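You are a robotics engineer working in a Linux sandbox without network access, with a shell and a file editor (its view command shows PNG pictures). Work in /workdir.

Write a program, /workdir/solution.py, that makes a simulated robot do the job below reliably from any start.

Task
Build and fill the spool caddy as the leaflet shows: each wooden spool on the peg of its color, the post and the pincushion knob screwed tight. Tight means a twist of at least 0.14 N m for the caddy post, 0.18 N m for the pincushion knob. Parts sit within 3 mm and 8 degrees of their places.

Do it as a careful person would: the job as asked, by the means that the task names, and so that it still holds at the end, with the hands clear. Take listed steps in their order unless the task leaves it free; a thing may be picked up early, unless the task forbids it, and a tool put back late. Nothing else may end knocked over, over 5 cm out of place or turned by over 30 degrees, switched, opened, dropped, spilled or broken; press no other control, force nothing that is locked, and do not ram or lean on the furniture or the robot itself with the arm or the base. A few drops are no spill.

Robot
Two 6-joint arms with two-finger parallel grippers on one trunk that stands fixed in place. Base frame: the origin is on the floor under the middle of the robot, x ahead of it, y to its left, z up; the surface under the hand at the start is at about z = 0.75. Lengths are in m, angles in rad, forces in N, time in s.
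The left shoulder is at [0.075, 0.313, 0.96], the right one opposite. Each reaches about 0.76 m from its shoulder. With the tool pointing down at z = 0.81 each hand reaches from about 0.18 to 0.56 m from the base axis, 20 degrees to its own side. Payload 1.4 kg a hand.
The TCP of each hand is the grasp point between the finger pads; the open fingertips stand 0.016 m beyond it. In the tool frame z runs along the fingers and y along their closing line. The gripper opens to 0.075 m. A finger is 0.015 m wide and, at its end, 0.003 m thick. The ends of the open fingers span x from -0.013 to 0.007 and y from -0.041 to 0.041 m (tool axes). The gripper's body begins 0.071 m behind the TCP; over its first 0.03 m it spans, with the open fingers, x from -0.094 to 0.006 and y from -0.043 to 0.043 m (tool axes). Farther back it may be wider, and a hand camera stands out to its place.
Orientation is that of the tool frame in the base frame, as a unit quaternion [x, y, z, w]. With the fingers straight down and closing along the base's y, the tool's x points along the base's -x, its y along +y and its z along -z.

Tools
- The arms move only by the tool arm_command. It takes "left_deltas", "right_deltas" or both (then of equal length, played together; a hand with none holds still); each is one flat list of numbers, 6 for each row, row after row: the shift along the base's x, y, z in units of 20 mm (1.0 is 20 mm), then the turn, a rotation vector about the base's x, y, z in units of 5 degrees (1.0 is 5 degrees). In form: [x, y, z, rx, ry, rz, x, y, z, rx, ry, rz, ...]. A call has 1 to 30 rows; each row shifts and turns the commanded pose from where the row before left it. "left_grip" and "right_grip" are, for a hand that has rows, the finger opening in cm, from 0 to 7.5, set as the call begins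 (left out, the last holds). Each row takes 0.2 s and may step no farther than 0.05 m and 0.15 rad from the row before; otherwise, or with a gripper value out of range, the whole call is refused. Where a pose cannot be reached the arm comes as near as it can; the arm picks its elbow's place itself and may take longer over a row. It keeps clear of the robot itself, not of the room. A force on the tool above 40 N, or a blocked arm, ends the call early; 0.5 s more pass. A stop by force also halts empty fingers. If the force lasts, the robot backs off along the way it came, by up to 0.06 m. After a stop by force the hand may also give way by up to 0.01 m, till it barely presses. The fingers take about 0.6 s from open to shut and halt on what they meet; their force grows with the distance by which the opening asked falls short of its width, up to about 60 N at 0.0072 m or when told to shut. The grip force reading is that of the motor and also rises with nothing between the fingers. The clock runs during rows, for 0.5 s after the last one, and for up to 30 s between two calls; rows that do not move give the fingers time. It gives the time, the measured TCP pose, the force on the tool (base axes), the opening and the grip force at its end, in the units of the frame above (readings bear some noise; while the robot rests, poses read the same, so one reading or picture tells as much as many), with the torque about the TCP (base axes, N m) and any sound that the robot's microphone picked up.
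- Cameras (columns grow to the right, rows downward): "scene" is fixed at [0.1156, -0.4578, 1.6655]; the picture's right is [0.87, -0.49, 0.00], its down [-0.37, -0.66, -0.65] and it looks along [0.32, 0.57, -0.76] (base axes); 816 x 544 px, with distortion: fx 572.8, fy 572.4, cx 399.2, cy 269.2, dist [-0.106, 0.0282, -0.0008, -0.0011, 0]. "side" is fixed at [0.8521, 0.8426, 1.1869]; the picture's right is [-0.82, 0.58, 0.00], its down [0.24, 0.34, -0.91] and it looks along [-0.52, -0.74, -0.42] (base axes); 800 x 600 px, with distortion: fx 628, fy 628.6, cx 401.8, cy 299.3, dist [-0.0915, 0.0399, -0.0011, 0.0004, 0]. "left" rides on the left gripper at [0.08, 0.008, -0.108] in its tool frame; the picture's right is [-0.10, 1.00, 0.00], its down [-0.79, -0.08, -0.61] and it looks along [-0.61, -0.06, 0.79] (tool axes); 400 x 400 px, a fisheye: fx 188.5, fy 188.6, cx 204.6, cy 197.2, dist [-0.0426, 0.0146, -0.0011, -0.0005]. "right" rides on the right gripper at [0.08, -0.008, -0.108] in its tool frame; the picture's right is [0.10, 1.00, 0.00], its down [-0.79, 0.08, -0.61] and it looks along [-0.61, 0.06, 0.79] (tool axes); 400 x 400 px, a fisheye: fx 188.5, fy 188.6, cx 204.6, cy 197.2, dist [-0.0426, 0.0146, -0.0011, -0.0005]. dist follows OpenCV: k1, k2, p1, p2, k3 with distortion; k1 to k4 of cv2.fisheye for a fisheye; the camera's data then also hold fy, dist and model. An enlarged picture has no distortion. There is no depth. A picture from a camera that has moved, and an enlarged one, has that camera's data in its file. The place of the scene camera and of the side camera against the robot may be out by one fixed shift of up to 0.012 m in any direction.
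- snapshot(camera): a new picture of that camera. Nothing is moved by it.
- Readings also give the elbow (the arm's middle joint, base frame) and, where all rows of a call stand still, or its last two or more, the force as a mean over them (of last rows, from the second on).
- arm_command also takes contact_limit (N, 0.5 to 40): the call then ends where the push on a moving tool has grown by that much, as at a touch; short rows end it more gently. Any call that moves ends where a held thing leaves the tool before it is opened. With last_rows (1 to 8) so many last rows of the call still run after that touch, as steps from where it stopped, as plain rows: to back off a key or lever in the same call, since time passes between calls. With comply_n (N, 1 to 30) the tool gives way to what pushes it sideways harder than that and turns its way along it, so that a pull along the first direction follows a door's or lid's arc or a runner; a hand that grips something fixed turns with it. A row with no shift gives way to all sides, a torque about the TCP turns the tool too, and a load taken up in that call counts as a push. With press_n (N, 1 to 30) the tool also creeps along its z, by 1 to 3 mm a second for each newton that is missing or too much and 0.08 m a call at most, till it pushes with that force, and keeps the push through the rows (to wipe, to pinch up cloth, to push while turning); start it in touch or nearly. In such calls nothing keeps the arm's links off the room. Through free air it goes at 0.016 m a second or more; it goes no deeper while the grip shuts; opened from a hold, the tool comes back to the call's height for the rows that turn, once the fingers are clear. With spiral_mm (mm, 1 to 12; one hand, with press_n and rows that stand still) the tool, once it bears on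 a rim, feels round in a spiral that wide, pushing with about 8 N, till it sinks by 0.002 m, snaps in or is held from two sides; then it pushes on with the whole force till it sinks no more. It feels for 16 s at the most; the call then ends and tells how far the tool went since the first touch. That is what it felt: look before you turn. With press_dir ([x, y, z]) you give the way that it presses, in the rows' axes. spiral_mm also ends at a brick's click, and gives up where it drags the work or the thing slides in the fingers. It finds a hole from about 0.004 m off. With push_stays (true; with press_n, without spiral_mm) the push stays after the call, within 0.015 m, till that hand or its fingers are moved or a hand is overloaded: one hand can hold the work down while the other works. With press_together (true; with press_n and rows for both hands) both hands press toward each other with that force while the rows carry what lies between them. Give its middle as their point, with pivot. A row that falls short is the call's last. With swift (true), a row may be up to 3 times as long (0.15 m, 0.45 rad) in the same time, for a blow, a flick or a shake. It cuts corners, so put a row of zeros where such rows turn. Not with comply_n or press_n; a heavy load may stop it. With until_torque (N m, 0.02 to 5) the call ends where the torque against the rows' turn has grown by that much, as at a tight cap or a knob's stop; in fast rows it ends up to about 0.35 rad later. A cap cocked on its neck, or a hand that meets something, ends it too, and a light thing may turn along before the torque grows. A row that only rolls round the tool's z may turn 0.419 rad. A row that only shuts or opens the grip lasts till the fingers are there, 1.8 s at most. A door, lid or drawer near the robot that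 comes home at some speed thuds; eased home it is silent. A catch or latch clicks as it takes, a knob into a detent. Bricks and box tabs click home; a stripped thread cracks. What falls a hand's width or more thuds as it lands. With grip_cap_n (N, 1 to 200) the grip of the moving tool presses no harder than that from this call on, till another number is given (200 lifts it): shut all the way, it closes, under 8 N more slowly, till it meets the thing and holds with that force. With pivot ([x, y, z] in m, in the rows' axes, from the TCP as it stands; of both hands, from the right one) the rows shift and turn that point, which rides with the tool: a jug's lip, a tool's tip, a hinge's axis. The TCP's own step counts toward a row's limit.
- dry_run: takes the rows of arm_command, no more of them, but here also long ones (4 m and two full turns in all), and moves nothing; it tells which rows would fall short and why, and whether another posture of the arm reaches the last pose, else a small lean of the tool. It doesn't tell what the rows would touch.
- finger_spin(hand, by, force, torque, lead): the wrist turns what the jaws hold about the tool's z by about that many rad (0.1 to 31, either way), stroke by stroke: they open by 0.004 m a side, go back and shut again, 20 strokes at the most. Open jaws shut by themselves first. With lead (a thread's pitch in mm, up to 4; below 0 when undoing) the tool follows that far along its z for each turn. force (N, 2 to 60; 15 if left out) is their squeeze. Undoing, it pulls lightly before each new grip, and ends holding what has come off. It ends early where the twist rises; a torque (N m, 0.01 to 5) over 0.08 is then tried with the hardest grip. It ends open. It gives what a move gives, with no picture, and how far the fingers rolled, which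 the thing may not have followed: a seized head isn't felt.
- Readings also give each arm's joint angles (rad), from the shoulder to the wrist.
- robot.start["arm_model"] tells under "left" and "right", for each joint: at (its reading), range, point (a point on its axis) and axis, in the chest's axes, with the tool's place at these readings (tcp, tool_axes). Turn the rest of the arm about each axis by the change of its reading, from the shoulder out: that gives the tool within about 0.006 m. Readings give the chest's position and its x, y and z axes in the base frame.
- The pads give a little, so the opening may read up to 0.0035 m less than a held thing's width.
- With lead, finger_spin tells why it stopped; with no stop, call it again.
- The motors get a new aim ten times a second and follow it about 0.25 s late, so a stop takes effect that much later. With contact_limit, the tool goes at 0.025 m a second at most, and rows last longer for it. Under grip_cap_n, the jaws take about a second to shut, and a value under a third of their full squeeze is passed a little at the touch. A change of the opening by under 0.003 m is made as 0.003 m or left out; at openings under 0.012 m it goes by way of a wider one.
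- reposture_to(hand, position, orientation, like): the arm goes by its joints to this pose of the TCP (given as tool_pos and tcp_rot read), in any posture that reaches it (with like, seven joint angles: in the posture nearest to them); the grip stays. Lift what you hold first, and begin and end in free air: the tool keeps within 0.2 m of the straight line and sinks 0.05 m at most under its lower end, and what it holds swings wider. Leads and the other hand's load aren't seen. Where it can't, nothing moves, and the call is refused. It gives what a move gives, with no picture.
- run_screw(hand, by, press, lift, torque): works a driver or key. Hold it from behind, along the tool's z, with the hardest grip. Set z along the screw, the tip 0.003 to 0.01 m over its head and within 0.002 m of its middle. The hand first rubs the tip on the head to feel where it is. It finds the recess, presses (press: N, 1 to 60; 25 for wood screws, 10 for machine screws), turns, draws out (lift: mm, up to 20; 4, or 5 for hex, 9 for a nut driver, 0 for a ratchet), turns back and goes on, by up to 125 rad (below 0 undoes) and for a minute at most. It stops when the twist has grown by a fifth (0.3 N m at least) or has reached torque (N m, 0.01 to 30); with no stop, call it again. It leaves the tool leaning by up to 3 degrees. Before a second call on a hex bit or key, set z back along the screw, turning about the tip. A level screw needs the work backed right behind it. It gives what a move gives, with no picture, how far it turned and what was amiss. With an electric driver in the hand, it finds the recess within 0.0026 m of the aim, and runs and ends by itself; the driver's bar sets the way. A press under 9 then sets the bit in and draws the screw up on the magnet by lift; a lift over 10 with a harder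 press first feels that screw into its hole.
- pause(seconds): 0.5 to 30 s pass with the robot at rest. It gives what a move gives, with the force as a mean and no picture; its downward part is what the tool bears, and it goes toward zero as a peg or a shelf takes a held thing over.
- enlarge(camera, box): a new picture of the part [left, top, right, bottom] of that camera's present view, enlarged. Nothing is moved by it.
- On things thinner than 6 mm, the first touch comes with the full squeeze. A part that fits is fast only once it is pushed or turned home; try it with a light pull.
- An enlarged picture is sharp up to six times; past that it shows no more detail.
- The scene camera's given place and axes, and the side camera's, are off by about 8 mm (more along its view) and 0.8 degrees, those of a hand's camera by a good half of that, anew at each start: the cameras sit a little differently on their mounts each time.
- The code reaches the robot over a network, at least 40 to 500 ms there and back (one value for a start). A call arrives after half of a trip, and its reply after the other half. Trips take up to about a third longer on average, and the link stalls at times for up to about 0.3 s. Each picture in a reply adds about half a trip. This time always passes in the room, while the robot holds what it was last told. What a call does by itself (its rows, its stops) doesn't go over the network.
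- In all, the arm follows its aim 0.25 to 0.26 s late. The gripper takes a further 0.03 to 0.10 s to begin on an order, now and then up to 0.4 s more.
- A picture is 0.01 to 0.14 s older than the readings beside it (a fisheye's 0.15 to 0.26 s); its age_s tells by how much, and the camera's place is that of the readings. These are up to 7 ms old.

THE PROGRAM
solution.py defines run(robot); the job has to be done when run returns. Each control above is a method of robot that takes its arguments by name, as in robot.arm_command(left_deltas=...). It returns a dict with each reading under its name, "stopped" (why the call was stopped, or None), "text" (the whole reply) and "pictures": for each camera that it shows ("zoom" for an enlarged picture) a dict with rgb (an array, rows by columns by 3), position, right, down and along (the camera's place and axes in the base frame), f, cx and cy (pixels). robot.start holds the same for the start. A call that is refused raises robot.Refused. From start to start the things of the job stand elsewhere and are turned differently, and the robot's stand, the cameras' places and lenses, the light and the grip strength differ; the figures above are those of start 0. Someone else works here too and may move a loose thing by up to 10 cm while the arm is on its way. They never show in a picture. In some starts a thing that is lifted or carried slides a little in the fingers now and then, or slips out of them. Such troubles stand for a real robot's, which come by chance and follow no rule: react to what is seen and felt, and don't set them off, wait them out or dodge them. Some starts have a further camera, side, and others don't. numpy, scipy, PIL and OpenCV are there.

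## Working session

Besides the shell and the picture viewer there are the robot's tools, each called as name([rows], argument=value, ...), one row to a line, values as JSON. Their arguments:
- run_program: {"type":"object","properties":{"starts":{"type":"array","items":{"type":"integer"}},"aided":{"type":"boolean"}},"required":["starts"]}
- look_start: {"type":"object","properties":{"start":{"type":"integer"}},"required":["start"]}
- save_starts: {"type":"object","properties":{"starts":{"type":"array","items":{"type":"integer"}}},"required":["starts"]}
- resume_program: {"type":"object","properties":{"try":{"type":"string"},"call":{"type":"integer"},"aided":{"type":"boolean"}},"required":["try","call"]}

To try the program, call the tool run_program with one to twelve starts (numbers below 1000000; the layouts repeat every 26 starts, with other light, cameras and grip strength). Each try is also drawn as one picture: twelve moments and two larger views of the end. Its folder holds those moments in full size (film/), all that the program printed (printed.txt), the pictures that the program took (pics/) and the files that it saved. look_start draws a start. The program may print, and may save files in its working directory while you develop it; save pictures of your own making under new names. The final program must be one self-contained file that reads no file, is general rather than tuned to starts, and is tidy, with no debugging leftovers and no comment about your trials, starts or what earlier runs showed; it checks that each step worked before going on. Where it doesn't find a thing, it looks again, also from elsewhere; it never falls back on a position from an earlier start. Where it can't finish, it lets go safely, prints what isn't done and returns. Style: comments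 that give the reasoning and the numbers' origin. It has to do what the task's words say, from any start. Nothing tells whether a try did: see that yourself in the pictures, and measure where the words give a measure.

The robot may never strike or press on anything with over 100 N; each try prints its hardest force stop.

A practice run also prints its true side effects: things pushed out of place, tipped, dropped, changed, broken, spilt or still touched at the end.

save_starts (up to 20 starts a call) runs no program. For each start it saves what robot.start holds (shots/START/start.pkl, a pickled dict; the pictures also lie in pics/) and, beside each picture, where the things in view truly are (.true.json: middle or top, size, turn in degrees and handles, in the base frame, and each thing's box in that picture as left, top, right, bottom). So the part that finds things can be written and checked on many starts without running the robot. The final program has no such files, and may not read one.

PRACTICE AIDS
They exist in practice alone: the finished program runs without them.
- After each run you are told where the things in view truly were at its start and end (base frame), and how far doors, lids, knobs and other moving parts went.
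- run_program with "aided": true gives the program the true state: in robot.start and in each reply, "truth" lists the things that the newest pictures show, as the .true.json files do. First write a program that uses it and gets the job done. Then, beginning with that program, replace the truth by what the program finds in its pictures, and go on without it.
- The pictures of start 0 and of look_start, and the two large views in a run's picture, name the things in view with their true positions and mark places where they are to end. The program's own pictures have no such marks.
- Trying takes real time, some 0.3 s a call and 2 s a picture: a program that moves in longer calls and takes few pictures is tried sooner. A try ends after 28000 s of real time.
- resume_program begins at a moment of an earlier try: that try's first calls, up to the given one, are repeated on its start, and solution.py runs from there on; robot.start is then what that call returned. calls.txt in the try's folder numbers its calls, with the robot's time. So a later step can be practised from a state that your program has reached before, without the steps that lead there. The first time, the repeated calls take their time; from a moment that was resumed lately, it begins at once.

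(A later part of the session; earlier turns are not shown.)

```bash
cd /workdir; cat src/65_lookout.py src/55_world.py
```

```text
# ---------------------------------------------------------------------------------------------
# Keeping the world up to date: the first survey, searching, and checking on what is known.
# ---------------------------------------------------------------------------------------------

# The table within the arms' reach is searched in patches, each enlarged on its own.
PATCHES, PATCH_HALF = np.stack(grid([0.33, 0.63], [0.0, -0.3, 0.3, -0.58, 0.58], [TABLE]), -1), 0.18


class Lookout:
    def __init__(self, rig, world, planner):
        self.rig, self.world, self.planner = rig, world, planner
        self.mirages = []       # (kind, place) of sightings at which the fingers found nothing

    def go(self, arm, q, load=None, grip=None, floor=None):
        """Brings the arm exactly to the joints q by a clear way."""
        arm.grip = arm.grip if grip is None else grip
        self.rig.arrive(arm, q, self.planner.route(arm, arm.true(q + LEAD_IN), load, floor), grip=grip)

    def park(self, *arms, floor=None):
        for arm in arms:
            if np.abs(arm.goal - arm.home).max() > 0.02:
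                self.rig.move(arm, self.planner.route(arm, arm.true(arm.home), floor=floor))

    def screened(self, view, point):
        """The view with the leaflet masked, if that stands between the camera and this point."""
        leaflet = self.world.leaflet
        if leaflet is not None and carry(inverse(leaflet @ SHEET), np.array([view.eye, point]))[:, 2].prod() < 0:
            view.cover(carry(leaflet, LEAFLET.outlines[0]))
        return view

    def look(self, name, points):
        return self.screened(self.rig.look(name, points), points.mean(0))

    def in_sight(self, name, points, others=()):
        """The share of these points that a camera would show, told without taking a picture."""
        view = self.screened(self.rig.masked(name, self.rig.lenses[name], points.mean(0)), points.mean(0))
        return (view.shows(view.project(points)) & ~in_front(view.eye, points, others)).mean()

    # The first survey.

    def survey(self):
        rig, world = self.rig, self.world
        for arm in rig.arms:
            rig.regain(arm)
        self.park(*rig.arms)
        self.spot_base()
        self.overview()
        rough = world.base.T
        sightings = [self.watch_base(arm) for arm in rig.arms]
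        for name in rig.fixed:
            view, fit = self.sight_base(name)
            if fit and length(view.project(carry(fit.T, BASE.rims)) - view.project(carry(rough, BASE.rims))).mean() > 2 * MM * view.scale(rough[:3, 3]):
                raise Trouble('the base was moved while the arms took their bearings from it')
        world.base.T = on_table(calibrate(rig.arms, sightings, rough))
        self.overview()
        self.search()

    def sight_base(self, name):
        base = self.world.base.T[:3, 3]
        view = self.look(name, ball(base, 0.125))
        return view, find_base(view, base, 0.07)

    def spot_base(self):
        """Finds the base roughly, anywhere on the table."""
        middle = np.array([0.5, 0.0, TABLE])
        for name in self.rig.cameras:
            self.world.base.T = ring_of_colours(self.rig.look(name, ball(middle, 0.42)), middle, 0.42, TABLE + 0.02)
            if self.world.base.T is not None:
                view, fit = self.sight_base(name)
                if fit:
                    self.world.base.T = on_table(lowered(fit.T, view.eye, fit.T[2, 3] - TABLE))
                    return
        raise Trouble('the caddy base is not to be seen')

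    def overview(self):
        """Sets the cameras right by the base, and finds the leaflet and the boards."""
        world, base, views = self.world, self.world.base.T, []
        for name in self.rig.cameras:
            _, fit = self.sight_base(name)
            if fit:
                views.append(self.rig.look(name, ball(base[:3, 3] + 0.05 * UP, 0.42)))
                views[-1].T = base @ inverse(fit.T) @ views[-1].T
                if name in self.rig.fixed:
                    self.rig.fixed[name] = views[-1].T
        world.leaflet = find_leaflet(views, base) if views else None
        if world.leaflet is None:
            raise Trouble('the leaflet, which the arms have to miss, is not to be made out')
        for view in views:
            view.cover(carry(world.leaflet, LEAFLET.outlines[0]))
        world.boards = find_boards(views, base)

    def watch_base(self, arm):
        """Sightings of the base from nine stands; on the way the camera is shown the fingers."""
        sightings, fingers = [], []
        for i, q in enumerate(self.planner.stands(arm, 9)):
            self.go(arm, q, grip={1: 0.06, 3: 0.02, 5: 0.04}.get(i, WIDEST), floor=TABLE + 0.115)
            if arm.grip < WIDEST:
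                points = np.vstack([*both_fingers(FINGER + 0.004 * UP, arm.opening + 0.024), ball(0.017 * UP, 0.022)])
                view = View(self.rig.enlarge(arm.name, arm.camera_read, points), arm.camera_read)
                fingers.append((view, Outline(*both_fingers(FINGER, arm.opening))))
            view, fit = self.sight_base(arm.name)
            if fit:
                # Beyond the picture's own doubt the joints scatter by about half a millimetre.
                spread = np.linalg.inv(fit.information) + np.linalg.inv(doubt(0.5 * MM, 0.002))
                sightings.append((arm.q, arm.way, inverse(view.T) @ fit.T, np.linalg.cholesky(np.linalg.inv(spread)).T))
        self.park(arm, floor=TABLE + 0.115)
        if len(sightings) < 5:
            raise Trouble(f'the {arm.name} camera does not see the base')
        place_camera(arm, fingers)
        return sightings

    # Loose parts.

    def search(self, names=None, thorough=False):
        """Looks for all parts whose place is not known; a thorough search takes in the tops of base and tier."""
        world, doubtful = self.world, []
        patches = [(None, centre, PATCH_HALF) for centre in PATCHES]
        patches += [(host, host.T[:3, 3] + top * UP, host.kind.shape.radius)
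                    for host, top in ((world.base, 0.02), (world.tier, 0.007)) if thorough and host.T is not None]
        for name in names or self.rig.cameras:
            kinds = dict.fromkeys(part.kind for part in world.parts if part.T is None)
            found = [sighting for patch in patches if kinds for sighting in self.scan(name, kinds, *patch)]
            tried = list(self.mirages)
            for _, kind, place, host in sorted(found, key=lambda sighting: -sighting[0]):
                eye = self.rig.camera(name)[:3, 3]
                known = in_front(eye, lowered(pose(position=place), eye, 0.017)[None, :3, 3], world.shapes(host))[0]
                if world.missing(kind) and not known and not any(other is kind and length(spot - place) < 0.015 for other, spot in tried):
                    tried.append((kind, place))
                    view = self.look(name, ball(place, 1.4 * kind.shape.span + 0.02))
                    fit = recognise(view, kind, place, 0.012 + 0.4 * kind.shape.span, world.shapes())
                    if fit and fit.support > kind.support + SURE:
                        world.missing(kind).T = world.settled(kind, fit.T, view.eye)
                    elif fit:
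                        doubtful.append((fit.support, kind, world.settled(kind, fit.T, view.eye)))
        # Weak fits count only where no camera has found anything better.
        for _, kind, T in sorted(doubtful, key=lambda sighting: -sighting[0]):
            if world.missing(kind) and not world.loose(kind.shape.middle(T), 0.015):
                world.missing(kind).T = T

    def scan(self, name, kinds, host, centre, half):
        """Sightings within reach on one patch of the table, or of a host's top: (clearness, kind, place, host)."""
        points = centre + half * np.stack(grid([-1, 0, 1], [-1, 0, 1], [0]), -1)
        if self.in_sight(name, points) < 0.2:
            return []
        view = self.look(name, points)
        # The leaflet's pictures would pass for parts; but real ones may lean on its lowest 5 cm.
        view.cover(carry(self.world.leaflet @ SHEET @ shift(x=0.025), SHEET_CORNERS * [5 / 6, 1, 1]))
        for thing in self.world.things(host):
            if thing.middle[2] > centre[2]:
                view.cover(carry(thing.T, thing.kind.shape.rims))
        return [(clearness, kind, place, host) for kind in kinds for clearness, place in sightings(view, kind, centre, half)
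                if abs(place[1]) < 0.7 and any(length((place - arm.mount)[:2]) < 0.8 for arm in self.rig.arms)]

    def hunt(self, part):
        """Searches till the part is found: from home, then from stands all round the base."""
        self.park(*self.rig.arms)
        for thorough in False, True:
            if part.T is None:
                self.search(thorough=thorough)
        for arm in self.rig.arms:
            for q in self.planner.stands(arm, 4) if part.T is None else ():
                if part.T is None:
                    self.go(arm, q, floor=TABLE + 0.115)
                    self.search([arm.name], thorough=True)
            self.park(arm)
        if part.T is None:
            self.mirages.clear()
            raise Trouble(f'the {part.kind.name} is not to be found')

    def confirm(self, part, names):
        """Measures a part anew with the first of these cameras that shows it. False if it has gone."""
        kind, others, missed = part.kind, self.world.shapes(part), False
        for name in names:
            if self.in_sight(name, carry(part.T, kind.shape.rims), others) < 0.6:
                continue
            view = self.look(name, kind.shape.around(part.T, 0.025))
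            fit = refit(view, kind, part.T, 0.006 if part.seat else 0.012, others)
            if not part.seat and not (fit and fit.support > kind.support + 0.15):
                fit = best_fit(fit, recognise(view, kind, part.middle, 0.025, others))
            if fit:
                # A camera that is far off does not improve on what is known, unless the part has moved.
                T = self.world.settled(kind, fit.T, view.eye)
                if not part.seat and (length(part.middle - view.eye) < 0.35 or length(kind.shape.middle(T) - part.middle) > 0.008):
                    part.T = T
                return True
            missed = True
        return not missed

    def review(self, parts, names):
        """Checks on these loose parts, which someone may have moved, and looks for any that have gone."""
        gone = [part for part in parts if not self.confirm(part, names)]
        for part in gone:
            part.T = None
        if gone:
            self.search()

    # The caddy, and parts on their way to it.

    def locate_caddy(self, names, turned=0.0):
        """Measures the caddy anew; it may have been turned clockwise by up to so much, or moved by someone."""
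        world, shape = self.world, self.world.caddy()
        for radius, yaws in (0.015, np.arange(12, -13 - turned / DEG, -4)), (0.13, np.arange(0, 360, 8)):
            for name in sorted(names, key=lambda name: radius > 0.1 and name not in self.rig.fixed):
                base = world.base.T
                if self.in_sight(name, carry(base, BASE.rims)) < 0.4:
                    continue
                view = self.look(name, np.r_[ball(base[:3, 3], 0.09 + radius), base[None, :3, 3] + shape.height * UP])
                for reach, turns in (radius, yaws), (0.012, np.arange(-6, 7, 3)):
                    base, _ = max((slide(view, shape, base @ turn(2, yaw * DEG), reach) for yaw in turns), key=lambda trial: trial[1])
                    base = lowered(base, view.eye, base[2, 3] - TABLE)
                fit = Fit([(view, shape)], base, doubt(0.005, (0.012, 0.012, 0.05)))
                if fit.support > 0.4 and coloured(view, shape, fit.T, PEG_COLOURS[:-1]):
                    world.follow(world.base, fit.T)
                    return
        raise Trouble('the caddy is not to be made out')

    def in_hand(self, arm, part, held):
        """The pose in the tool frame of a part that should be at held."""
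        T, others = arm.tool @ held, self.world.shapes(part)
        if arm.holding and in_front(self.rig.camera(arm.name)[:3, 3], carry(T, part.kind.shape.rims), others).mean() > 0.3:
            return held     # something is in the way, so the fingers' word has to do
        fit = arm.holding and refit_held(self.look(arm.name, part.kind.shape.around(T, 0.012)), part.kind, T, arm.tool, others)
        if not fit:
            raise Trouble(f'the {part.kind.name} is not to be seen in the hand')
        return inverse(arm.tool) @ fit.T

    def gauge(self, arm, part, seat, held=None):
        """The part's pose measured against its host, and its pose in the hand if it is held; None if it is not there.

        Part and host are seen in the same pictures, so the arm's errors drop out. The hand's camera is
        weak on distance; cameras that look from other sides make up for that.
        """
        world, host, kind = self.world, seat.host, part.kind
        shape = TIER_WITH_STUD if host is world.tier else BASE_WITH_POST if world.post.tight else BASE
        others = world.shapes(part, host, world.post if world.post.tight else None)
        T = seat.pose if held is None else arm.tool @ held
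        points = np.r_[kind.shape.around(T, 0.008), ball(seat.pose[:3, 3] + seat.peg * UP, 0.045), ball(host.T[:3, 3], 0.045)]
        view = self.look(arm.name, points)
        T = seat.pose if held is None else arm.tool @ held
        correction = register(view, shape, host.T, 0.012, others + [(kind.shape, T)])
        if correction is None:
            raise Trouble(f'the {host.kind.name} is not where it was')
        tool, around = correction @ arm.tool, others + [(shape, host.T)]
        fit = refit(view, kind, part.T, 4 * MM, around, HAND_SHADE) if held is None else refit_held(view, kind, tool @ held, tool, around)
        if not fit:
            return None, None
        sights = [(view, kind.shape)]
        for name in self.rig.cameras_from(arm)[1:]:
            if self.in_sight(name, carry(fit.T, kind.shape.rims), others) > 0.3 and self.in_sight(name, carry(host.T, shape.rims)) > 0.3:
                view = self.look(name, np.r_[points, host.kind.shape.around(host.T, 0.0)])
                if register(view, shape, host.T, 0.008, others + [(kind.shape, fit.T)]) is not None:
                    sights.append((view, kind.shape))
        T = Fit(sights, fit.T, doubt(0.003, 0.06), around, reaches=(4, 3, 2, 2)).T
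        relative = inverse(host.T) @ T
        world.follow(host, inverse(correction) @ host.T)
        return host.T @ relative, inverse(tool) @ T


# ---------------------------------------------------------------------------------------------
# What is known about the table and the things on it.
# ---------------------------------------------------------------------------------------------

@dataclass(eq=False)
class Seat:
    """Where a part belongs on its host: the pose there, and how far up the peg reaches from that."""
    host: 'Thing'
    T: np.ndarray
    peg: float

    @property
    def pose(self):
        return self.host.T @ self.T


@dataclass(eq=False)
class Thing:
    kind: Kind
    seats: list = ()            # the seats that it may take
    T: np.ndarray = None        # None while it is not known where it is
    seat: Seat = None           # the seat that it has taken
    press: float = 0.0          # for a part with a thread: the push (N) under which it is tightened
    tight: bool = False

    @property
    def middle(self):
        return self.kind.shape.middle(self.T)

    @property
    def done(self):
        return self.seat is not None and (self.tight or not self.press)


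def distances(points, solid):
    """Signed distances to a cylinder (pose, (radius, half height)) or a box (pose, three half sides)."""
    T, half = solid
    local = np.abs((points - T[:3, 3]) @ T[:3, :3])
    if len(half) == 2:
        local = np.stack([np.hypot(local[..., 0], local[..., 1]), local[..., 2]], -1)
    return length(np.maximum(local - half, 0)) + np.minimum((local - half).max(-1), 0)


def gaps(poses, balls, solids, within):
    """For each pose of a body made of balls, its gap to each solid; within for those that are farther."""
    clusters = balls.reshape(-1, 8, 4)
    middles = clusters[..., :3].mean(1)
    reach = (length(clusters[..., :3] - middles[:, None]) + clusters[..., 3]).max(1)
    middles = carry(poses, middles)
    found = np.full((len(poses), len(solids)), within)
    for k, solid in enumerate(solids):
        i, j = np.nonzero(distances(middles, solid) - reach < within)
        if len(i):
            np.minimum.at(found[:, k], i, (distances(carry(poses[i], clusters[j, :, :3]), solid) - clusters[j, :, 3]).min(1))
    return found


def solids_of(kind, T):
    return [(T @ shift(x, y, (low + high) / 2), (r, (high - low) / 2)) for x, y, r, low, high in np.array(kind.bulk) * MM]


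def balls_of(kind, T):
    """A part as rings of balls, in the frame that T is given in."""
    bulk = np.array(kind.bulk) * MM
    piece, level, around = grid(np.arange(len(bulk)), [0, 0.5, 1], np.arange(8) * np.pi / 4)
    x, y, r, low, high = bulk[piece].T
    return np.c_[carry(T, np.c_[x + 0.9 * r * np.cos(around), y + 0.9 * r * np.sin(around), low + level * (high - low)]), 0.1 * r]


class World:
    def __init__(self):
        self.base = base = Thing(BASE_KIND)
        # The base slips on the table at about 0.2 N m, and 0.055 N m later for each newton on it. Turned
        # until it slips under these pushes, either thread gets about 0.35 N m, twice what is asked.
        self.post = Thing(POST_KIND, [Seat(base, shift(z=0.02), 0.0138)], press=3.0)
        self.tier = tier = Thing(TIER_KIND, [Seat(base, shift(z=0.0997), 0.0299)])
        self.knob = Thing(KNOB_KIND, [Seat(tier, shift(z=0.0177), 0.0122)], press=2.0)
        spools = [Thing(SPOOL_KINDS[colour], [Seat(base, shift(*PEGS[colour] * MM, 0.0201), 0.0293)])
                  for colour in ('green', 'yellow', 'orange', 'red', 'white', 'purple', 'blue')]
        pins = [Seat(tier, shift(*pin * MM, 0.0068), 0.014) for pin in PINS]
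        # In the order of the leaflet's steps.
        self.parts = [self.post, *spools, tier, self.knob, *[Thing(BOBBIN_KIND, pins[:3]) for _ in range(3)], Thing(THIMBLE_KIND, pins[3:])]
        self.boards, self.leaflet = [], None

    def things(self, *without):
        return [thing for thing in (self.base, *self.parts) if thing.T is not None and thing not in without]

    def shapes(self, *without):
        return [(thing.kind.shape, thing.T) for thing in self.things(*without)]

    def missing(self, kind):
        """A part of this kind whose place is not known, or None."""
        return next((part for part in self.parts if part.kind is kind and part.T is None), None)

    def loose(self, near, radius):
        """The parts not yet seated that are within radius of near, nearest first."""
        parts = sorted((part for part in self.parts if part.T is not None and not part.seat), key=lambda part: length(part.middle - near))
        return [part for part in parts if length(part.middle - near) < radius]

    def caddy(self):
        """The shape of the caddy as far as it is built."""
        parts = self.riding(self.base)
        return Shape(*[body for part in parts for body in part.kind.shape.moved(*(inverse(self.base.T) @ part.T)[:3, 3] / MM)])

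    def free_seats(self, part):
        return [seat for seat in part.seats if not any(other.seat is seat for other in self.parts)]

    def ready_for(self, part):
        """Whether what the part rests on is in place."""
        below = self.post if part is self.tier else part.seats[0].host
        return below is self.base or below.done

    def riding(self, host):
        """The host and all that is seated on it."""
        return [host] + [rider for part in self.parts if part.seat and part.seat.host is host for rider in self.riding(part)]

    def follow(self, host, T):
        """Takes in that the base or the tier is now at T; the tier turns on its own, but shifts with the base."""
        move, spin = pose(position=(T - host.T)[:3, 3] * [1, 1, 0]), about(host.T[:3, 3], turn(2, yaw_of(T) - yaw_of(host.T)))
        for thing in self.riding(self.base):
            thing.T = move @ (spin if thing in self.riding(host) else np.eye(4)) @ thing.T

    def ground(self, points):
        """Height of the table, board or base under these points."""
        heights = np.full(points.shape[:-1], TABLE)
        for board, half in self.boards:
            heights[np.abs((points - board[:3, 3]) @ board[:3, :2]).max(-1) < half] = TABLE + BOARD_HEIGHT
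        heights[length((points - self.base.T[:3, 3])[..., :2]) < 0.084] = TABLE + 0.02
        return heights

    def solids(self, *without):
        """All that a hand has to miss. Tops count 1 mm low, since a fingertip may graze them."""
        solids = [(shift(z=TABLE - 0.501), (2.0, 2.0, 0.5)),
                  (shift(z=TABLE), (0.15, 0.5, 0.24)),      # the beam that the arms stand on
                  (shift(y=1.2), (2.0, 0.5, 2.0)), (shift(y=-1.2), (2.0, 0.5, 2.0))]        # furniture beside the table
        for board, half in self.boards:
            solids.append((board, (half, half, BOARD_HEIGHT - MM)))
            # The pins are too small to be told from afar, so all four sides are taken to have them.
            solids += [(board @ turn(2, side * np.pi / 2) @ pin, (0.003, 0.006)) for side in range(4) for pin in BOARD_PINS if half > 0.1]
        if self.leaflet is not None:
            solids.append((self.leaflet @ SHEET @ shift(z=-0.1), SHEET_HALF + [0.002, 0.002, 0.101]))
        return solids + [solid for thing in self.things(*without) for solid in solids_of(thing.kind, thing.T)]

    def settled(self, kind, T, eye):
        """A part's measured pose, put right by what is known: it stands straight and on the ground."""
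        shape, axis = kind.shape, T[:3, 2] * (-1 if kind.either_end and T[2, 2] < 0 else 1)
        tilt, middle = np.arccos(np.clip(axis[2], -1, 1)), shape.middle(T)
        T = shape.placed(middle, yaw_of(T)) if tilt < 7 * DEG else shape.placed(middle, heading_of(axis), tilt)
        rims = carry(T, shape.rims)
        for ground in self.ground(rims), self.ground(middle):
            # One picture tells the distance only to 3 or 4 %, so that is what gives way.
            above = (rims[:, 2] - ground).min()
            if abs(above) < 0.04 * (eye - middle)[2]:
                return pose(position=lowered(pose(position=middle), eye, above)[:3, 3] - middle) @ T
        return T
```

```bash
cd /workdir; cat src/60_planning.py; cat src/20_shapes.py
```

```text
# ---------------------------------------------------------------------------------------------
# Planning: many hand poses are tried in thought, and the least strained and cramped one is taken.
# Costs are in points: about 1 for a plain move, above 4 for an awkward one, inf for none.
# ---------------------------------------------------------------------------------------------

HOVER = 0.045       # the hand looks from this high above a grasp: the fingertips clear a spool's top
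LET_GO = 0.009      # how much wider than a part the fingers open to leave it
HEADINGS = np.arange(0, 360, 10) * DEG

# How the hand may lean at a grip point, and the cost of each. For parts at the limit of its reach it
# lies flat and takes them short and high, with the very tips, so that its camera clears the table.
PLAIN, STRETCHED = np.arange(-45, 66, 5) * DEG, np.arange(50, 65, 2) * DEG
LEANS = np.r_[tool_facing(0, PLAIN), shift(-0.004, 0, 0.005) @ tool_facing(0, STRETCHED)] @ inverse(PAD)
LEAN_COSTS = np.r_[0 * PLAIN, 1.5 + 0 * STRETCHED]


@dataclass
class Grasp:
    arm: Arm
    tool: np.ndarray
    held: np.ndarray        # the part's pose in the tool frame
    width: float
    opening: float
    cost: float

    @property
    def foot(self):
        """Where the held part's foot is now, going by the readings."""
        return (self.arm.tool @ self.held)[:3, 3]


@dataclass
class Step:
    """Carry a part to goal, which is a seat's pose or a free spot; or first turn the caddy clockwise by spin."""
    part: Thing
    grasp: Grasp
    goal: np.ndarray
    cost: float
    seat: Seat = None
    spin: float = 0.0


def ways_to_take(kind, T):
    """Families of grasps with level fingers: (tools, the part's poses once gripped, widths, costs, girth)."""
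    shape, middle, tilt, leaning = kind.shape, kind.shape.middle(T), tilt_of(T), heading_of(T[:3, 2])
    heights, widths = np.array(kind.grips).T * MM
    girth, grips, leans = kind.girth * MM, np.arange(len(heights)), np.arange(len(LEANS))
    if tilt < 15 * DEG:
        grip, heading, lean = grid(grips, HEADINGS, leans)
        turned = shape.placed(middle, heading)
        yield (turned @ shift(z=heights[grip]) @ LEANS[lean], T if kind is TIER_KIND else turned,
               widths[grip], 0.15 * grip + LEAN_COSTS[lean], girth)
        return
    flat = abs(tilt - np.pi / 2) < 12 * DEG
    grip, end, back, lean = grid(grips, [0, 1][:1 + kind.either_end], [0, np.pi], leans)
    lying = shape.placed(middle, leaning + np.pi * end, np.where(end, np.pi - tilt, tilt))
    points = (lying @ shift(z=heights[grip]))[:, :3, 3]
    # A part may be taken askew: it swings into line as the fingers close. One that leans on something may topple then.
    for skew in np.array([0, -15, 15, -30, 30, -45, 45]) * DEG:
        yield (pose(position=points) @ turn(2, leaning + back + skew) @ LEANS[lean], about(points, turn(2, skew)) @ lying, widths[grip],
               0.15 * grip + LEAN_COSTS[lean] + (3 if flat else 6) * abs(skew), girth / np.cos(skew) + min(shape.height, 0.03) * abs(np.tan(skew)))
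    if flat and kind.either_end:
        # It may also be taken by its two ends.
        side, skew, lean = grid([-np.pi / 2, np.pi / 2], np.array([0, -15, 15]) * DEG, leans)
        yield (pose(position=middle + 0.002 * UP) @ turn(2, leaning + side + skew) @ LEANS[lean], about(middle, turn(2, skew)) @ T,
               shape.height + 0 * side, 0.5 + LEAN_COSTS[lean] + 3 * abs(skew), shape.height + 0.2 * girth)


class Planner:
    def __init__(self, world, arms):
        self.world, self.arms = world, arms
        self.dice, self.whim = np.random.default_rng(0), 0.0        # after a failure, whim brings other grasps up
        self.slack = 0.0        # the hand's balls are generous; where nothing else works they may overlap things by this much

    def solids(self, arm, *without):
        """The world's solids and the other hand, at home; the robot keeps its hands well apart."""
        other = next(other for other in self.arms if other is not arm)
        return self.world.solids(*without) + [(other.true(other.home) @ shift(-0.02, 0, -0.11), (0.13, 0.15))]

    def strain(self, arm, tools):
        """Cost of the postures. Near a joint's end or with a twisted wrist the arm is least exact."""
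        costs = np.full(len(tools), np.inf)
        near = np.nonzero(arm.margin(joints_for(tools, arm.mount)) > -0.15)[0]
        q = arm.solve(tools[near])
        margin = np.minimum(arm.margin(q), arm.margin(arm.solve(shift(z=HOVER) @ tools[near])))
        costs[near] = np.where(margin > 0.02, 1.5 * np.clip(1 - margin / 0.25, 0, 1) ** 2 + np.abs(q[:, 4:]) @ [0.4, 0.15], np.inf)
        return costs

    def cramp(self, tools, opening, solids, own=(), rises=(0, 0.012, 0.026, HOVER)):
        """Cost of coming straight down to these poses: each solid nearer than 9 mm counts; own only bar the way."""
        poses = (shift(z=np.array(rises))[:, None] @ tools).reshape(-1, 4, 4)
        gap = gaps(poses, hand_balls(opening), [*own, *solids], 9 * MM).reshape(len(rises), len(tools), -1).min(0)
        ground = np.array([len(half) == 3 and T[2, 2] > 0.99 for T, half in solids])
        costs = (1 - gap[:, len(own):] / (9 * MM)) ** 2 @ np.where(ground, 0.3, 2.5)
        gap[:, len(own):] += self.slack
        return np.where(gap.min(1) > 0.5 * MM, costs, np.inf)

    def blindness(self, arm, tools, points, solids):
        """Cost of the camera's view of these points: how many stretches of the sight line are barred."""
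        eyes = (tools @ arm.camera)[:, :3, 3]
        line = eyes[:, None] + np.linspace(0.2, 0.85, 8)[:, None] * (points - eyes)[:, None]
        return 1.5 * np.any([distances(line, solid).min(1) < 2 * MM for solid in solids], 0)

    def grasps(self, part, T):
        """For each arm and each way that the part can sit in its hand, the best grasp at T."""
        best = {}
        for arm in self.arms:
            solids, own = self.solids(arm, part), solids_of(part.kind, T)
            for tools, gripped, widths, liking, girth in ways_to_take(part.kind, T):
                helds, costs = inverse(tools) @ gripped, self.strain(arm, tools) + liking + self.whim * self.dice.random(len(tools))
                able = np.nonzero(costs < np.inf)[0]
                if not len(able):
                    continue
                costs[able] += 0.5 * self.blindness(arm, shift(z=HOVER) @ tools[able], part.kind.shape.middle(T), solids)
                # The hand comes down within 2 mm; less room than 7 mm a side is a last resort.
                for room, dislike in ((0.014, 0.0), (0.007, 1.5)):
                    opening = min(girth + room, WIDEST)
                    for i, cost in zip(able, costs[able] + dislike + self.cramp(tools[able], opening, solids, own)):
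                        key = arm, np.round(helds[i] * 300).astype(int).tobytes()
                        if cost < (best[key].cost if key in best else np.inf):
                            best[key] = Grasp(arm, tools[i], helds[i], widths[i], opening, cost)
        return list(best.values())

    def adjusted(self, part, grasp, before):
        """The grasp, planned for the part at before, moved along to where it now is; None if that will not do."""
        if part.T is None:
            return None
        arm, middle, axis = grasp.arm, part.kind.shape.middle(before), part.T[:3, 2]
        axis = -axis if part.kind.either_end and axis @ before[:3, 2] < 0 else axis
        swing = (wrap(yaw_of(part.T) - yaw_of(before), np.pi / 2) if part.kind is TIER_KIND
                 else heading_of(axis) - heading_of(before[:3, 2]) if tilt_of(before) > 15 * DEG else 0.0)
        tools = (pose(position=part.middle) @ turn(2, swing) @ pose(position=-middle) @ grasp.tool)[None]
        cost = self.strain(arm, tools) + self.cramp(tools, grasp.opening, self.solids(arm, part), solids_of(part.kind, part.T))
        alike = length(part.middle - middle) < 0.012 and axis @ before[:3, 2] > np.cos(10 * DEG)
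        return replace(grasp, tool=tools[0], cost=0.0) if alike and cost[0] < grasp.cost + 1.5 else None

    def carrying(self, part, grasps, goal, seat=None, yaws=HEADINGS):
        """The best step that sets the part down at goal, turned about the vertical by one of yaws; or None."""
        yaws = np.arange(4) * np.pi / 2 if seat and part.kind is TIER_KIND else np.array(yaws)
        goals, best = about(part.kind.shape.middle(goal), turn(2, yaws)) @ goal, None
        for arm in self.arms:
            own = [grasp for grasp in grasps if grasp.arm is arm]
            if not own:
                continue
            which, yaw = grid(np.arange(len(own)), np.arange(len(yaws)))
            tools = goals[yaw] @ inverse(np.array([grasp.held for grasp in own]))[which]
            costs = self.strain(arm, tools) + np.array([grasp.cost for grasp in own])[which] + self.whim * self.dice.random(len(tools))
            if seat:
                # At a pitch near 40 degrees the camera has the best view of part and peg.
                costs += 1.2 * np.abs(np.arctan2(-tools[:, 2, 0], -tools[:, 2, 2]) - 40 * DEG)
            solids, order = self.solids(arm, part), np.argsort(costs)
            for batch in np.array_split(order, len(order) // 100 + 1):
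                batch = batch[costs[batch] < (best.cost if best else np.inf)]
                if not len(batch):
                    break
                opening = max(own[k].width for k in which[batch]) + LET_GO
                totals = costs[batch] + self.cramp(tools[batch], opening, solids)
                if seat:
                    lift = (seat.peg + 0.004) * UP
                    totals += self.blindness(arm, pose(position=lift) @ tools[batch], goal[:3, 3] + lift, solids)
                if totals.min() < (best.cost if best else np.inf):
                    i = batch[totals.argmin()]
                    best = Step(part, own[which[i]], goals[yaw[i]], totals.min(), seat)
        return best

    def seating(self, part, grasps, limit):
        """The step that seats the part for less than limit, if need be after a turn of the caddy; or None."""
        world = self.world
        base, seats = world.base.T, world.free_seats(part)
        turnable = world.post.tight and length(seats[0].T[:2, 3]) > 0 and grasps
        for spin in np.arange(0, 360 if turnable else 1, 45) * DEG:
            world.follow(world.base, base @ turn(2, -spin))
            steps = [self.carrying(part, grasps, seat.pose, seat) for seat in seats]
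            world.follow(world.base, base)
            step = min(filter(None, steps), key=lambda step: step.cost, default=None)
            if step and step.cost < limit:
                step.spin = spin
                return step
        return None

    def spots(self, part, heading=0.0, tilt=0.0):
        """Poses at which a part turned like this can rest on flat, free ground, nearest to the base first."""
        world, shape = self.world, part.kind.shape
        points = np.stack(grid(np.arange(0.24, 0.7, 0.04), np.arange(-0.48, 0.6, 0.04), [TABLE]), -1)
        points = points[np.argsort(length(points - world.base.T[:3, 3]))]
        body = carry(shape.placed(np.zeros(3), heading, tilt), shape.rims)
        outlines = points[:, None] + body * [1, 1, 0] + 0.008 * unit(body * [1, 1, 0])
        ground = world.ground(outlines)
        room = np.min([distances(outlines + 0.024 * UP, solid).min(1) for solid in world.solids(part)[1:] if len(solid[1]) == 2 or solid[1][2] > 0.1], 0)
        # The base stands within 0.1 m of the middle of a table of 1.2 by 0.75 m that is square to the leaflet.
        local = (outlines - world.base.T[:3, 3]) @ world.leaflet[:3, :2]
        fit = (local[..., 0].min(1) > -0.33) & (np.abs(local[..., 1]).max(1) < 0.48) & (np.ptp(ground, axis=1) == 0) & (room > 0.022)
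        points[:, 2] = ground[:, 0] - body[:, 2].min()
        return shape.placed(points[fit], heading, tilt)

    def staging(self, part, grasps, goals, onward, yaws=HEADINGS):
        """The best step to one of the first few resting poses that will do, counting the cost that onward finds from there."""
        steps = filter(None, (self.carrying(part, grasps, goal, yaws=yaws) for goal in goals))
        rated = (replace(step, cost=step.cost + onward(step.goal)) for step in islice(steps, 30))
        return min(islice((step for step in rated if step.cost < np.inf), 5), key=lambda step: step.cost, default=None)

    def seating_cost(self, part, T, limit):
        step = self.seating(part, self.grasps(part, T), limit)
        return step.cost + step.spin if step else np.inf

    def fetching(self, part, grasps, limit):
        """For a part that lies beyond a grasp that stands it up: the step that lays it down better."""
        def onward(T):
            middle = part.kind.shape.middle(T)
            raising = self.carrying(part, self.grasps(part, T), shift(*middle[:2], self.world.ground(middle)))
            return min(self.seating_cost(part, T, limit), raising.cost + 3 if raising else np.inf)

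        goals = np.concatenate([self.spots(part, heading, np.pi / 2) for heading in HEADINGS[::3]])
        # Close to an arm the hand can lean back as well as forward. Chance mixes places and headings.
        away = np.min([length((goals[:, :3, 3] - arm.mount)[:, :2]) for arm in self.arms], 0)
        return self.staging(part, grasps, goals[np.argsort(away + 0.2 * self.dice.random(len(goals)))], onward, [0.0])

    def next_step(self, part, limit):
        """The next step toward the part's seat: straight there, or by way of a spot where it is taken anew."""
        grasps = self.grasps(part, part.T)
        for limit in (limit, 2 * limit, np.inf) if grasps else ():
            good = [grasp for grasp in grasps if grasp.cost < limit]
            step = (self.seating(part, good, limit)
                    or self.staging(part, good, self.spots(part), lambda T: self.seating_cost(part, T, limit))
                    or tilt_of(part.T) > 15 * DEG and self.fetching(part, good, limit))
            if step:
                return step
        return None

    def aside(self, part, grasps, clear_of):
        """The step that just sets the part down on a free spot away from clear_of, standing if it can; or None."""
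        for tilt in 0.0, np.pi / 2:
            goals = self.spots(part, tilt=tilt)
            step = self.staging(part, grasps, goals[length(goals[:, :3, 3] - clear_of) > 0.15], lambda T: 0.0)
            if step:
                return step
        return None

    def clearing(self, part):
        """The step that takes away a loose part which keeps the hand from this one; or None."""
        others = [(other, other.T) for other in self.world.loose(part.middle, 0.22) if other is not part]
        culprit = None
        for other, _ in others[:4]:
            other.T = None
            if self.next_step(part, 8):
                culprit = other
                break
        for other, T in others:
            other.T = T
        return culprit and self.aside(culprit, self.grasps(culprit, culprit.T), part.middle)
< truncated lines 253-285 >
...t), solids_of(kind, part.T))
                for count in range(3, 12):
                    strokes = np.array([np.roll(costs, k) for k in range(count + 1)])
                    # Long strokes save time; the thickest grip passes on the most torque.
                    totals = strokes.max(0) + 22 / count - 200 * width
                    i = totals.argmin()
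                    if totals[i] < best[0]:
                        best = totals[i], Grasp(arm, tools[i], inverse(tools[i]) @ part.T, width, opening, totals[i]), count * 10 * DEG
        if best[1] is None:
            raise Trouble(f'no hand can turn the {kind.name}')
        return best[1:]

    def route(self, arm, T, load=None, floor=None):
        """Goals that take the hand, and its load (part, pose in the hand), up, across and down to T."""
        balls = np.r_[hand_balls(arm.opening), hand_balls(arm.grip)[:176]]
        solids = self.solids(arm, *load[:1]) if load else self.solids(arm)
        if load:
            balls = np.r_[balls, balls_of(load[0].kind, load[1])]
        if floor:
            solids.append((shift(z=floor - 0.5), (2.0, 2.0, 0.5)))
        ends, best = np.array([arm.true(arm.goal), T]), (np.inf, None)
        for rise, pull in zip(*grid([0, 0.03, 0.06, 0.1, 0.15, 0.22], [0, 0.06, 0.15])):
            if 4 * (rise + pull) > best[0]:
                continue
            # Both ends are raised above the lower one's level, and drawn in toward the shoulder.
            lifts = np.maximum(ends[:, 2, 3].min() + rise - ends[:, 2, 3], 0)
            tops = pose(position=lifts[:, None] * UP - pull * unit((ends[:, :3, 3] - arm.mount) * [1, 1, 0])) @ ends
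            up, down = arm.line(tops[0], 0.12), arm.line(T, 0.12, tops[1])
            goals = np.r_[up, arm.sweep(arm.solve(tops[1]), up[-1]), down]
            if arm.margin(goals).min() < min(arm.margin(arm.goal), 0) - 0.03:
                continue
            # The arm trails and cuts corners by up to 15 mm. Only at the very ends is it as exact as planned.
            poses = arm.true(np.linspace(np.r_[[arm.goal], goals[:-1]], goals, 3, axis=1)[:, 1:].reshape(-1, 6))
            wanted = np.minimum(0.6 * length(between(poses[:, None], ends) * np.repeat([1, 0.1], 3)).min(1) - 2 * MM, 0.025)
            short = np.maximum(wanted[:, None] - gaps(poses, balls, solids, 0.025), 0).max(0)
            cost = ((short / 0.012) ** 2).sum() + 4 * (rise + pull)
            if cost < best[0]:
                best = cost, goals, short.max()
        if best[1] is None or best[2] > 0.025:
            raise Trouble(f'the {arm.name} hand has no clear way')
        return best[1]

# ---------------------------------------------------------------------------------------------
# The kit. Every piece is made of turned bodies. Their profiles (radius and height in mm, from
# the foot up) were measured in enlarged pictures and are good to about 0.1 mm.
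# ---------------------------------------------------------------------------------------------

class Shape:
    """Turned bodies with parallel axes: (x, y, [(radius, height, finish of the face up to there)])."""

    def __init__(self, *bodies):
        self.bodies, faces, rings, finish = bodies, [], [], []
        for x, y, profile in bodies:
            first = len(faces)
            for a, b in zip(profile, profile[1:]):
                faces.append((x, y, a[0], a[1], b[0], b[1]))
                finish.append(b[2])
            last = len(faces) - 1
            rings += [(x, y, p[0], p[1], max(first + i - 1, first), min(first + i, last))
                      for i, p in enumerate(profile) if p[0] > 0]
        self.faces = np.array(faces) * MM
        self.rings, self.ring_faces = np.array(rings)[:, :4] * MM, np.array(rings)[:, 4:].astype(int)
        run = self.faces[:, 4:] - self.faces[:, 2:4]
        self.widths, self.normals = length(run), unit(run)[:, ::-1] * [1, -1]
        a, b = self.ring_faces.T
        self.finish = finish = np.array(finish)
        # A ring that is no outline shows well where the finish changes, faintly at a crease.
        creased = (self.normals[a] * self.normals[b]).sum(1) < 0.5
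        self.ring_shows = np.where((finish[a] != finish[b]) | (a == b), 1.0, 0.3 * creased)
        self.height = self.rings[:, 3].max()
        self.radius = (length(self.rings[:, :2]) + self.rings[:, 2]).max()
        self.span = np.hypot(self.radius, self.height / 2)
        c, s = np.cos(np.arange(16) * np.pi / 8), np.sin(np.arange(16) * np.pi / 8)
        self.rims = np.vstack([np.c_[x + r * c, y + r * s, z + 0 * c] for x, y, r, z in self.rings])

    def middle(self, T):
        return T[..., :3, 3] + T[..., :3, 2] * self.height / 2

    def placed(self, middle, heading=0.0, tilt=0.0):
        """The pose that has its middle there and its axis leaning by tilt toward heading."""
        return pose(position=middle) @ turn(2, heading) @ turn(1, tilt) @ shift(z=-self.height / 2)

    def around(self, T, margin):
        """Points that span the shape and a margin."""
        return ball(self.middle(T), self.span + margin)

    def moved(self, dx, dy, dz):
        """Its bodies, shifted (mm), to be built into another shape."""
        return [(x + dx, y + dy, [(r, z + dz, *finish) for r, z, *finish in profile]) for x, y, profile in self.bodies]

    def cast(self, eye, rays):
        """For each ray eye + t * ray: t and the face of its first hit (inf and -1 for a miss)."""
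        x, y, r0, z0, r1, z1 = self.faces.T
        ex, ey = eye[0] - x, eye[1] - y
        dx, dy, dz = rays.T[..., None]
        flat = z1 == z0
        slope = (r1 - r0) / np.where(flat, 1, z1 - z0)
        r = r0 + slope * (eye[2] - z0)
        a, b = dx * dx + dy * dy - (slope * dz) ** 2, ex * dx + ey * dy - r * slope * dz
        with np.errstate(all='ignore'):
            t = (z0 - eye[2]) / dz
            off = np.hypot(ex + t * dx, ey + t * dy)
            hit = np.where(flat & (t > 0) & ((off - r0) * (off - r1) <= 0), t, np.inf)
            root = np.sqrt(b * b - a * (ex * ex + ey * ey - r * r))
            for t in ((-b - root) / a, (-b + root) / a):
                z = eye[2] + t * dz
                hit = np.where(~flat & (t > 0) & (t < hit) & ((z - z0) * (z - z1) <= 0), t, hit)
        t = hit.min(1)
        return t, np.where(np.isfinite(t), hit.argmin(1), -1)

    def edges(self, eye, spacing):
        """Points, tangents and weights of the edges that show from eye."""
        def spread(counts):
            owner = np.repeat(np.arange(len(counts)), counts)
            return owner, (np.arange(len(owner)) - (np.cumsum(counts) - counts)[owner] + 0.5) / counts[owner]

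        ring, part = spread(np.clip(2 * np.pi * self.rings[:, 2] / spacing, 10, 160).astype(int))
        x, y, r, z = self.rings[ring].T
        c, s = np.cos(2 * np.pi * part), np.sin(2 * np.pi * part)
        points, tangents = np.c_[x + r * c, y + r * s, z], np.c_[-s, c, 0 * c]
        sight = eye - points
        sight = np.c_[sight[:, 0] * c + sight[:, 1] * s, sight[:, 2]]
        front = (self.normals[self.ring_faces[ring]] * sight[:, None]).sum(2) > 0
        weights = np.where(front[:, 0] != front[:, 1], 1.0, front[:, 0] * self.ring_shows[ring])

        # The two straight outlines of each cone or cylinder face.
        counts = np.maximum(1, np.round(self.widths / spacing)).astype(int) * (self.normals[:, 0] > 0.05)
        face, part = spread(counts)
        x, y, r0, z0, r1, z1 = self.faces[face].T
        graze = (r0 - self.normals[face, 1] / self.normals[face, 0] * (eye[2] - z0)) / np.hypot(eye[0] - x, eye[1] - y)
        for side in (-1, 1):
            angle = np.arctan2(eye[1] - y, eye[0] - x) + side * np.arccos(np.clip(graze, -1, 1))
            c, s, r = np.cos(angle), np.sin(angle), r0 + part * (r1 - r0)
            points = np.r_[points, np.c_[x + r * c, y + r * s, z0 + part * (z1 - z0)]]
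            tangents = np.r_[tangents, unit(np.c_[(r1 - r0) * c, (r1 - r0) * s, z1 - z0])]
            weights = np.r_[weights, np.minimum(1, self.widths[face] / spacing) * (np.abs(graze) < 1)]
        points, tangents, weights = points[weights > 0], tangents[weights > 0], weights[weights > 0]
        open_ = (1 - self.cast(eye, points - eye)[0]) * length(points - eye) < 0.6 * MM
        return points[open_], tangents[open_], weights[open_]


# The leaflet's view from above: red in front, then these against the clock.
PEG_COLOURS = ('red', 'orange', 'yellow', 'green', 'blue', 'purple', 'white')
PEGS = {colour: 66.0 * np.array([np.sin(2 * np.pi * i / 7), -np.cos(2 * np.pi * i / 7)])
        for i, colour in enumerate(PEG_COLOURS)}
PINS = [39.0 * np.array([np.cos(angle), np.sin(angle)]) for angle in np.array([45, 135, 225, -45]) * DEG]

BASE = Shape(
    (0, 0, [(0, -1), (83, -1, 'walnut'), (87.4, 3.4, 'walnut'), (87.75, 13.4, 'walnut'), (83.95, 20, 'walnut'),
            (0, 20, 'walnut')]),
    (0, 0, [(2.5, 20), (2.5, 32.8, 'steel'), (1.9, 33.8, 'steel'), (0, 33.8, 'steel')]),
    *[(*PEGS[colour], [(16.47, 20.1), (2.93, 20.1, colour), (2.93, 48.4, 'beech'), (2.45, 49.4, 'beech'),
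                       (0, 49.4, 'beech')]) for colour in PEG_COLOURS])
POST = Shape((0, 0, [(0, 14), (3.2, 14, 'hole'), (3.2, 0, 'hole'), (14.92, 0, 'walnut'), (14.92, 14.85, 'walnut'),
                     (9, 20.1, 'walnut'), (11.97, 26.7, 'walnut'), (11.97, 57.5, 'walnut'), (9.1, 65.65, 'walnut'),
                     (13.92, 73.6, 'walnut'), (13.92, 79.7, 'walnut'), (2.95, 79.7, 'walnut'), (2.95, 108.4, 'steel'),
                     (2.1, 109.6, 'steel'), (0, 109.6, 'steel')]))
TIER = Shape(
    (0, 0, [(3.27, 0), (52.9, 0, 'walnut'), (52.9, 6.4, 'walnut'), (52.5, 6.8, 'walnut'), (13.33, 6.8, 'walnut'),
            (13.33, 17.7, 'walnut'), (3.27, 17.7, 'walnut'), (3.27, 0, 'hole')]),
    *[(*pin, [(2.7, 6.8), (2.7, 19.2, 'beech'), (1.7, 20.8, 'beech'), (0, 20.8, 'beech')]) for pin in PINS])
KNOB = Shape((0, 0, [(0, 12), (3.2, 12, 'hole'), (3.2, 0, 'hole'), (15.8, 0, 'walnut'), (15.8, 13, 'walnut'),
                     (22.95, 17.7, 'walnut'), (22.95, 27.7, 'walnut'), (21.7, 31.7, 'cushion'), (19.75, 35.8, 'cushion'),
                     (14.4, 40.6, 'cushion'), (7.3, 43.8, 'cushion'), (0, 44.7, 'cushion')]))
THIMBLE = Shape((0, 0, [(0, 19), (6.3, 17, 'brass'), (8.4, 0, 'brass'), (9.55, 0, 'brass'), (9.55, 1.95, 'brass'),
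                        (8.88, 3.3, 'brass'), (7.14, 17.6, 'brass'), (5, 20.85, 'brass'), (0, 20.85, 'brass')]))
BOBBIN = Shape((0, 0, [(3.1, 0), (10.29, 0, 'steel'), (10.29, 1.05, 'steel'), (9.39, 1.05, 'steel'), (9.39, 10.5, 'pink'),
                       (10.29, 10.5, 'steel'), (10.29, 11.55, 'steel'), (3.1, 11.55, 'steel'), (3.1, 0, 'hole')]))

# What a held part is lined up with, once the post is in the base and the tier on the post.
BASE_WITH_POST = Shape(*BASE.bodies, *POST.moved(0, 0, 20))
TIER_WITH_STUD = Shape(*TIER.bodies, *POST.moved(0, 0, -79.7))


def spool_shape(colour):
    return Shape((0, 0, [(3.5, 0), (4.8, 0, 'beech'), (12.42, 0, colour), (14.5, 0, 'beech'), (14.86, 0.35, 'beech'),
                         (14.86, 2.3, 'beech'), (12.3, 5.1, 'beech'), (14.04, 5.1, colour), (14.04, 35.1, colour),
                         (12.3, 35.1, colour), (14.86, 37.9, 'beech'), (14.86, 39.85, 'beech'), (14.5, 40.2, 'beech'),
                         (12.42, 40.2, 'beech'), (4.8, 40.2, colour), (3.5, 40.2, 'beech'), (3.5, 0, 'hole')]))


@dataclass(eq=False)
class Kind:
    name: str
    shape: Shape
    colour: str                 # the finish by which it is spotted
    bulk: list                  # cylinders that hold it: (x, y, radius, from, to), in mm
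    grips: list = ()            # where the pads may take it, best first: (height, width), in mm
    girth: float = 0.0          # what the open fingers have to pass, in mm
    either_end: bool = False    # it is the same upside down
    support: float = 0.5        # share of its edges that a true sighting shows at least


# Grip heights keep the fingertips, which reach 8 mm below the pads' middle, off what the part
# stands on. Walnut on walnut and steel on the grey table show few edges, hence the lower shares.
BASE_KIND = Kind('caddy base', BASE, 'walnut', [(0, 0, 88, 0, 19), (0, 0, 2.5, 20, 34)]
                 + [(*peg, 3, 20, 49.4) for peg in PEGS.values()])
POST_KIND = Kind('caddy post', POST, 'walnut', [(0, 0, 15, 0, 18), (0, 0, 12, 18, 70), (0, 0, 14, 70, 80), (0, 0, 3, 80, 110)],
                 [(48, 24), (35, 24), (76, 27.8)], 30)
TIER_KIND = Kind('upper tier', TIER, 'walnut', [(0, 0, 53, 0, 5.8), (0, 0, 13.3, 6.8, 17.7)]
                 + [(*pin, 2.7, 6.8, 20.8) for pin in PINS], [(16.3, 26.7)], 26.7, support=0.45)
KNOB_KIND = Kind('pincushion knob', KNOB, 'cushion', [(0, 0, 16, 0, 15), (0, 0, 23, 15, 33), (0, 0, 18, 33, 44)],
                 [(24, 45.9)], 46, support=0.35)
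BOBBIN_KIND = Kind('bobbin', BOBBIN, 'pink', [(0, 0, 10.3, 0, 11.6)], [(9.5, 20.6)], 20.6, True, 0.4)
THIMBLE_KIND = Kind('thimble', THIMBLE, 'brass', [(0, 0, 9.5, 0, 4), (0, 0, 8.5, 4, 20.9)], [(12, 16.2), (10, 16.8)], 19)
SPOOL_KINDS = {colour: Kind(f'{colour} spool', spool_shape(colour), colour, [(0, 0, 14.9, 0, 40.2)],
                            [(27, 29.2), (20, 28.6), (34, 29.7)], 29.7, True) for colour in PEG_COLOURS}


class Outline:
    """Straight edges, as lines through lists of corners."""

    def __init__(self, *outlines):
        self.outlines = outlines

    def edges(self, eye, spacing):
        points, tangents = [], []
        for outline in self.outlines:
            for a, b in zip(outline, outline[1:]):
                count = int(np.clip(length(b - a) / spacing, 3, 14))
                points.append(a + np.linspace(0.15, 0.85, count)[:, None] * (b - a))
                tangents.append(np.tile(unit(b - a), (count, 1)))
        points = np.vstack(points)
        return points, np.vstack(tangents), np.ones(len(points))


SQUARE = np.array([(1, 1, 0), (1, -1, 0), (-1, -1, 0), (-1, 1, 0), (1, 1, 0)])

# The two square boards that parts come on. The larger one has three short pins along one side.
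BOARD_HALVES, BOARD_HEIGHT = (0.095, 0.105), 0.009
BOARD_PINS = shift(np.array([-0.071, -0.021, 0.029]), -0.059, BOARD_HEIGHT)

# The leaflet: an A3 sheet that leans back on a stand.
SHEET = shift(z=0.0045) @ turn(1, -60 * DEG) @ shift(x=0.15)      # its middle, from that of its foot
SHEET_HALF = np.array([0.15, 0.21, 0.0])
SHEET_CORNERS = SQUARE * SHEET_HALF
LEAFLET = Outline(carry(SHEET, SHEET_CORNERS))

# A finger's outline as the hand's own camera sees it, in the tool frame (mm, y from the pad):
# along the straight edge to the tip, and back along the flared edge.
FINGER = np.array([(6.7, 19.4, -40.9), (6.0, 7.82, -12.4), (5.9, 3.02, 14.1), (6.0, 2.04, 15.1),
                   (4.57, 0.25, 16.05), (-8.94, -0.07, 12.15), (-34.7, 0.8, -20.9)]) * MM


def both_fingers(points, opening):
    return [(points + [0, opening / 2, 0]) * [1, side, 1] for side in (-1, 1)]
```

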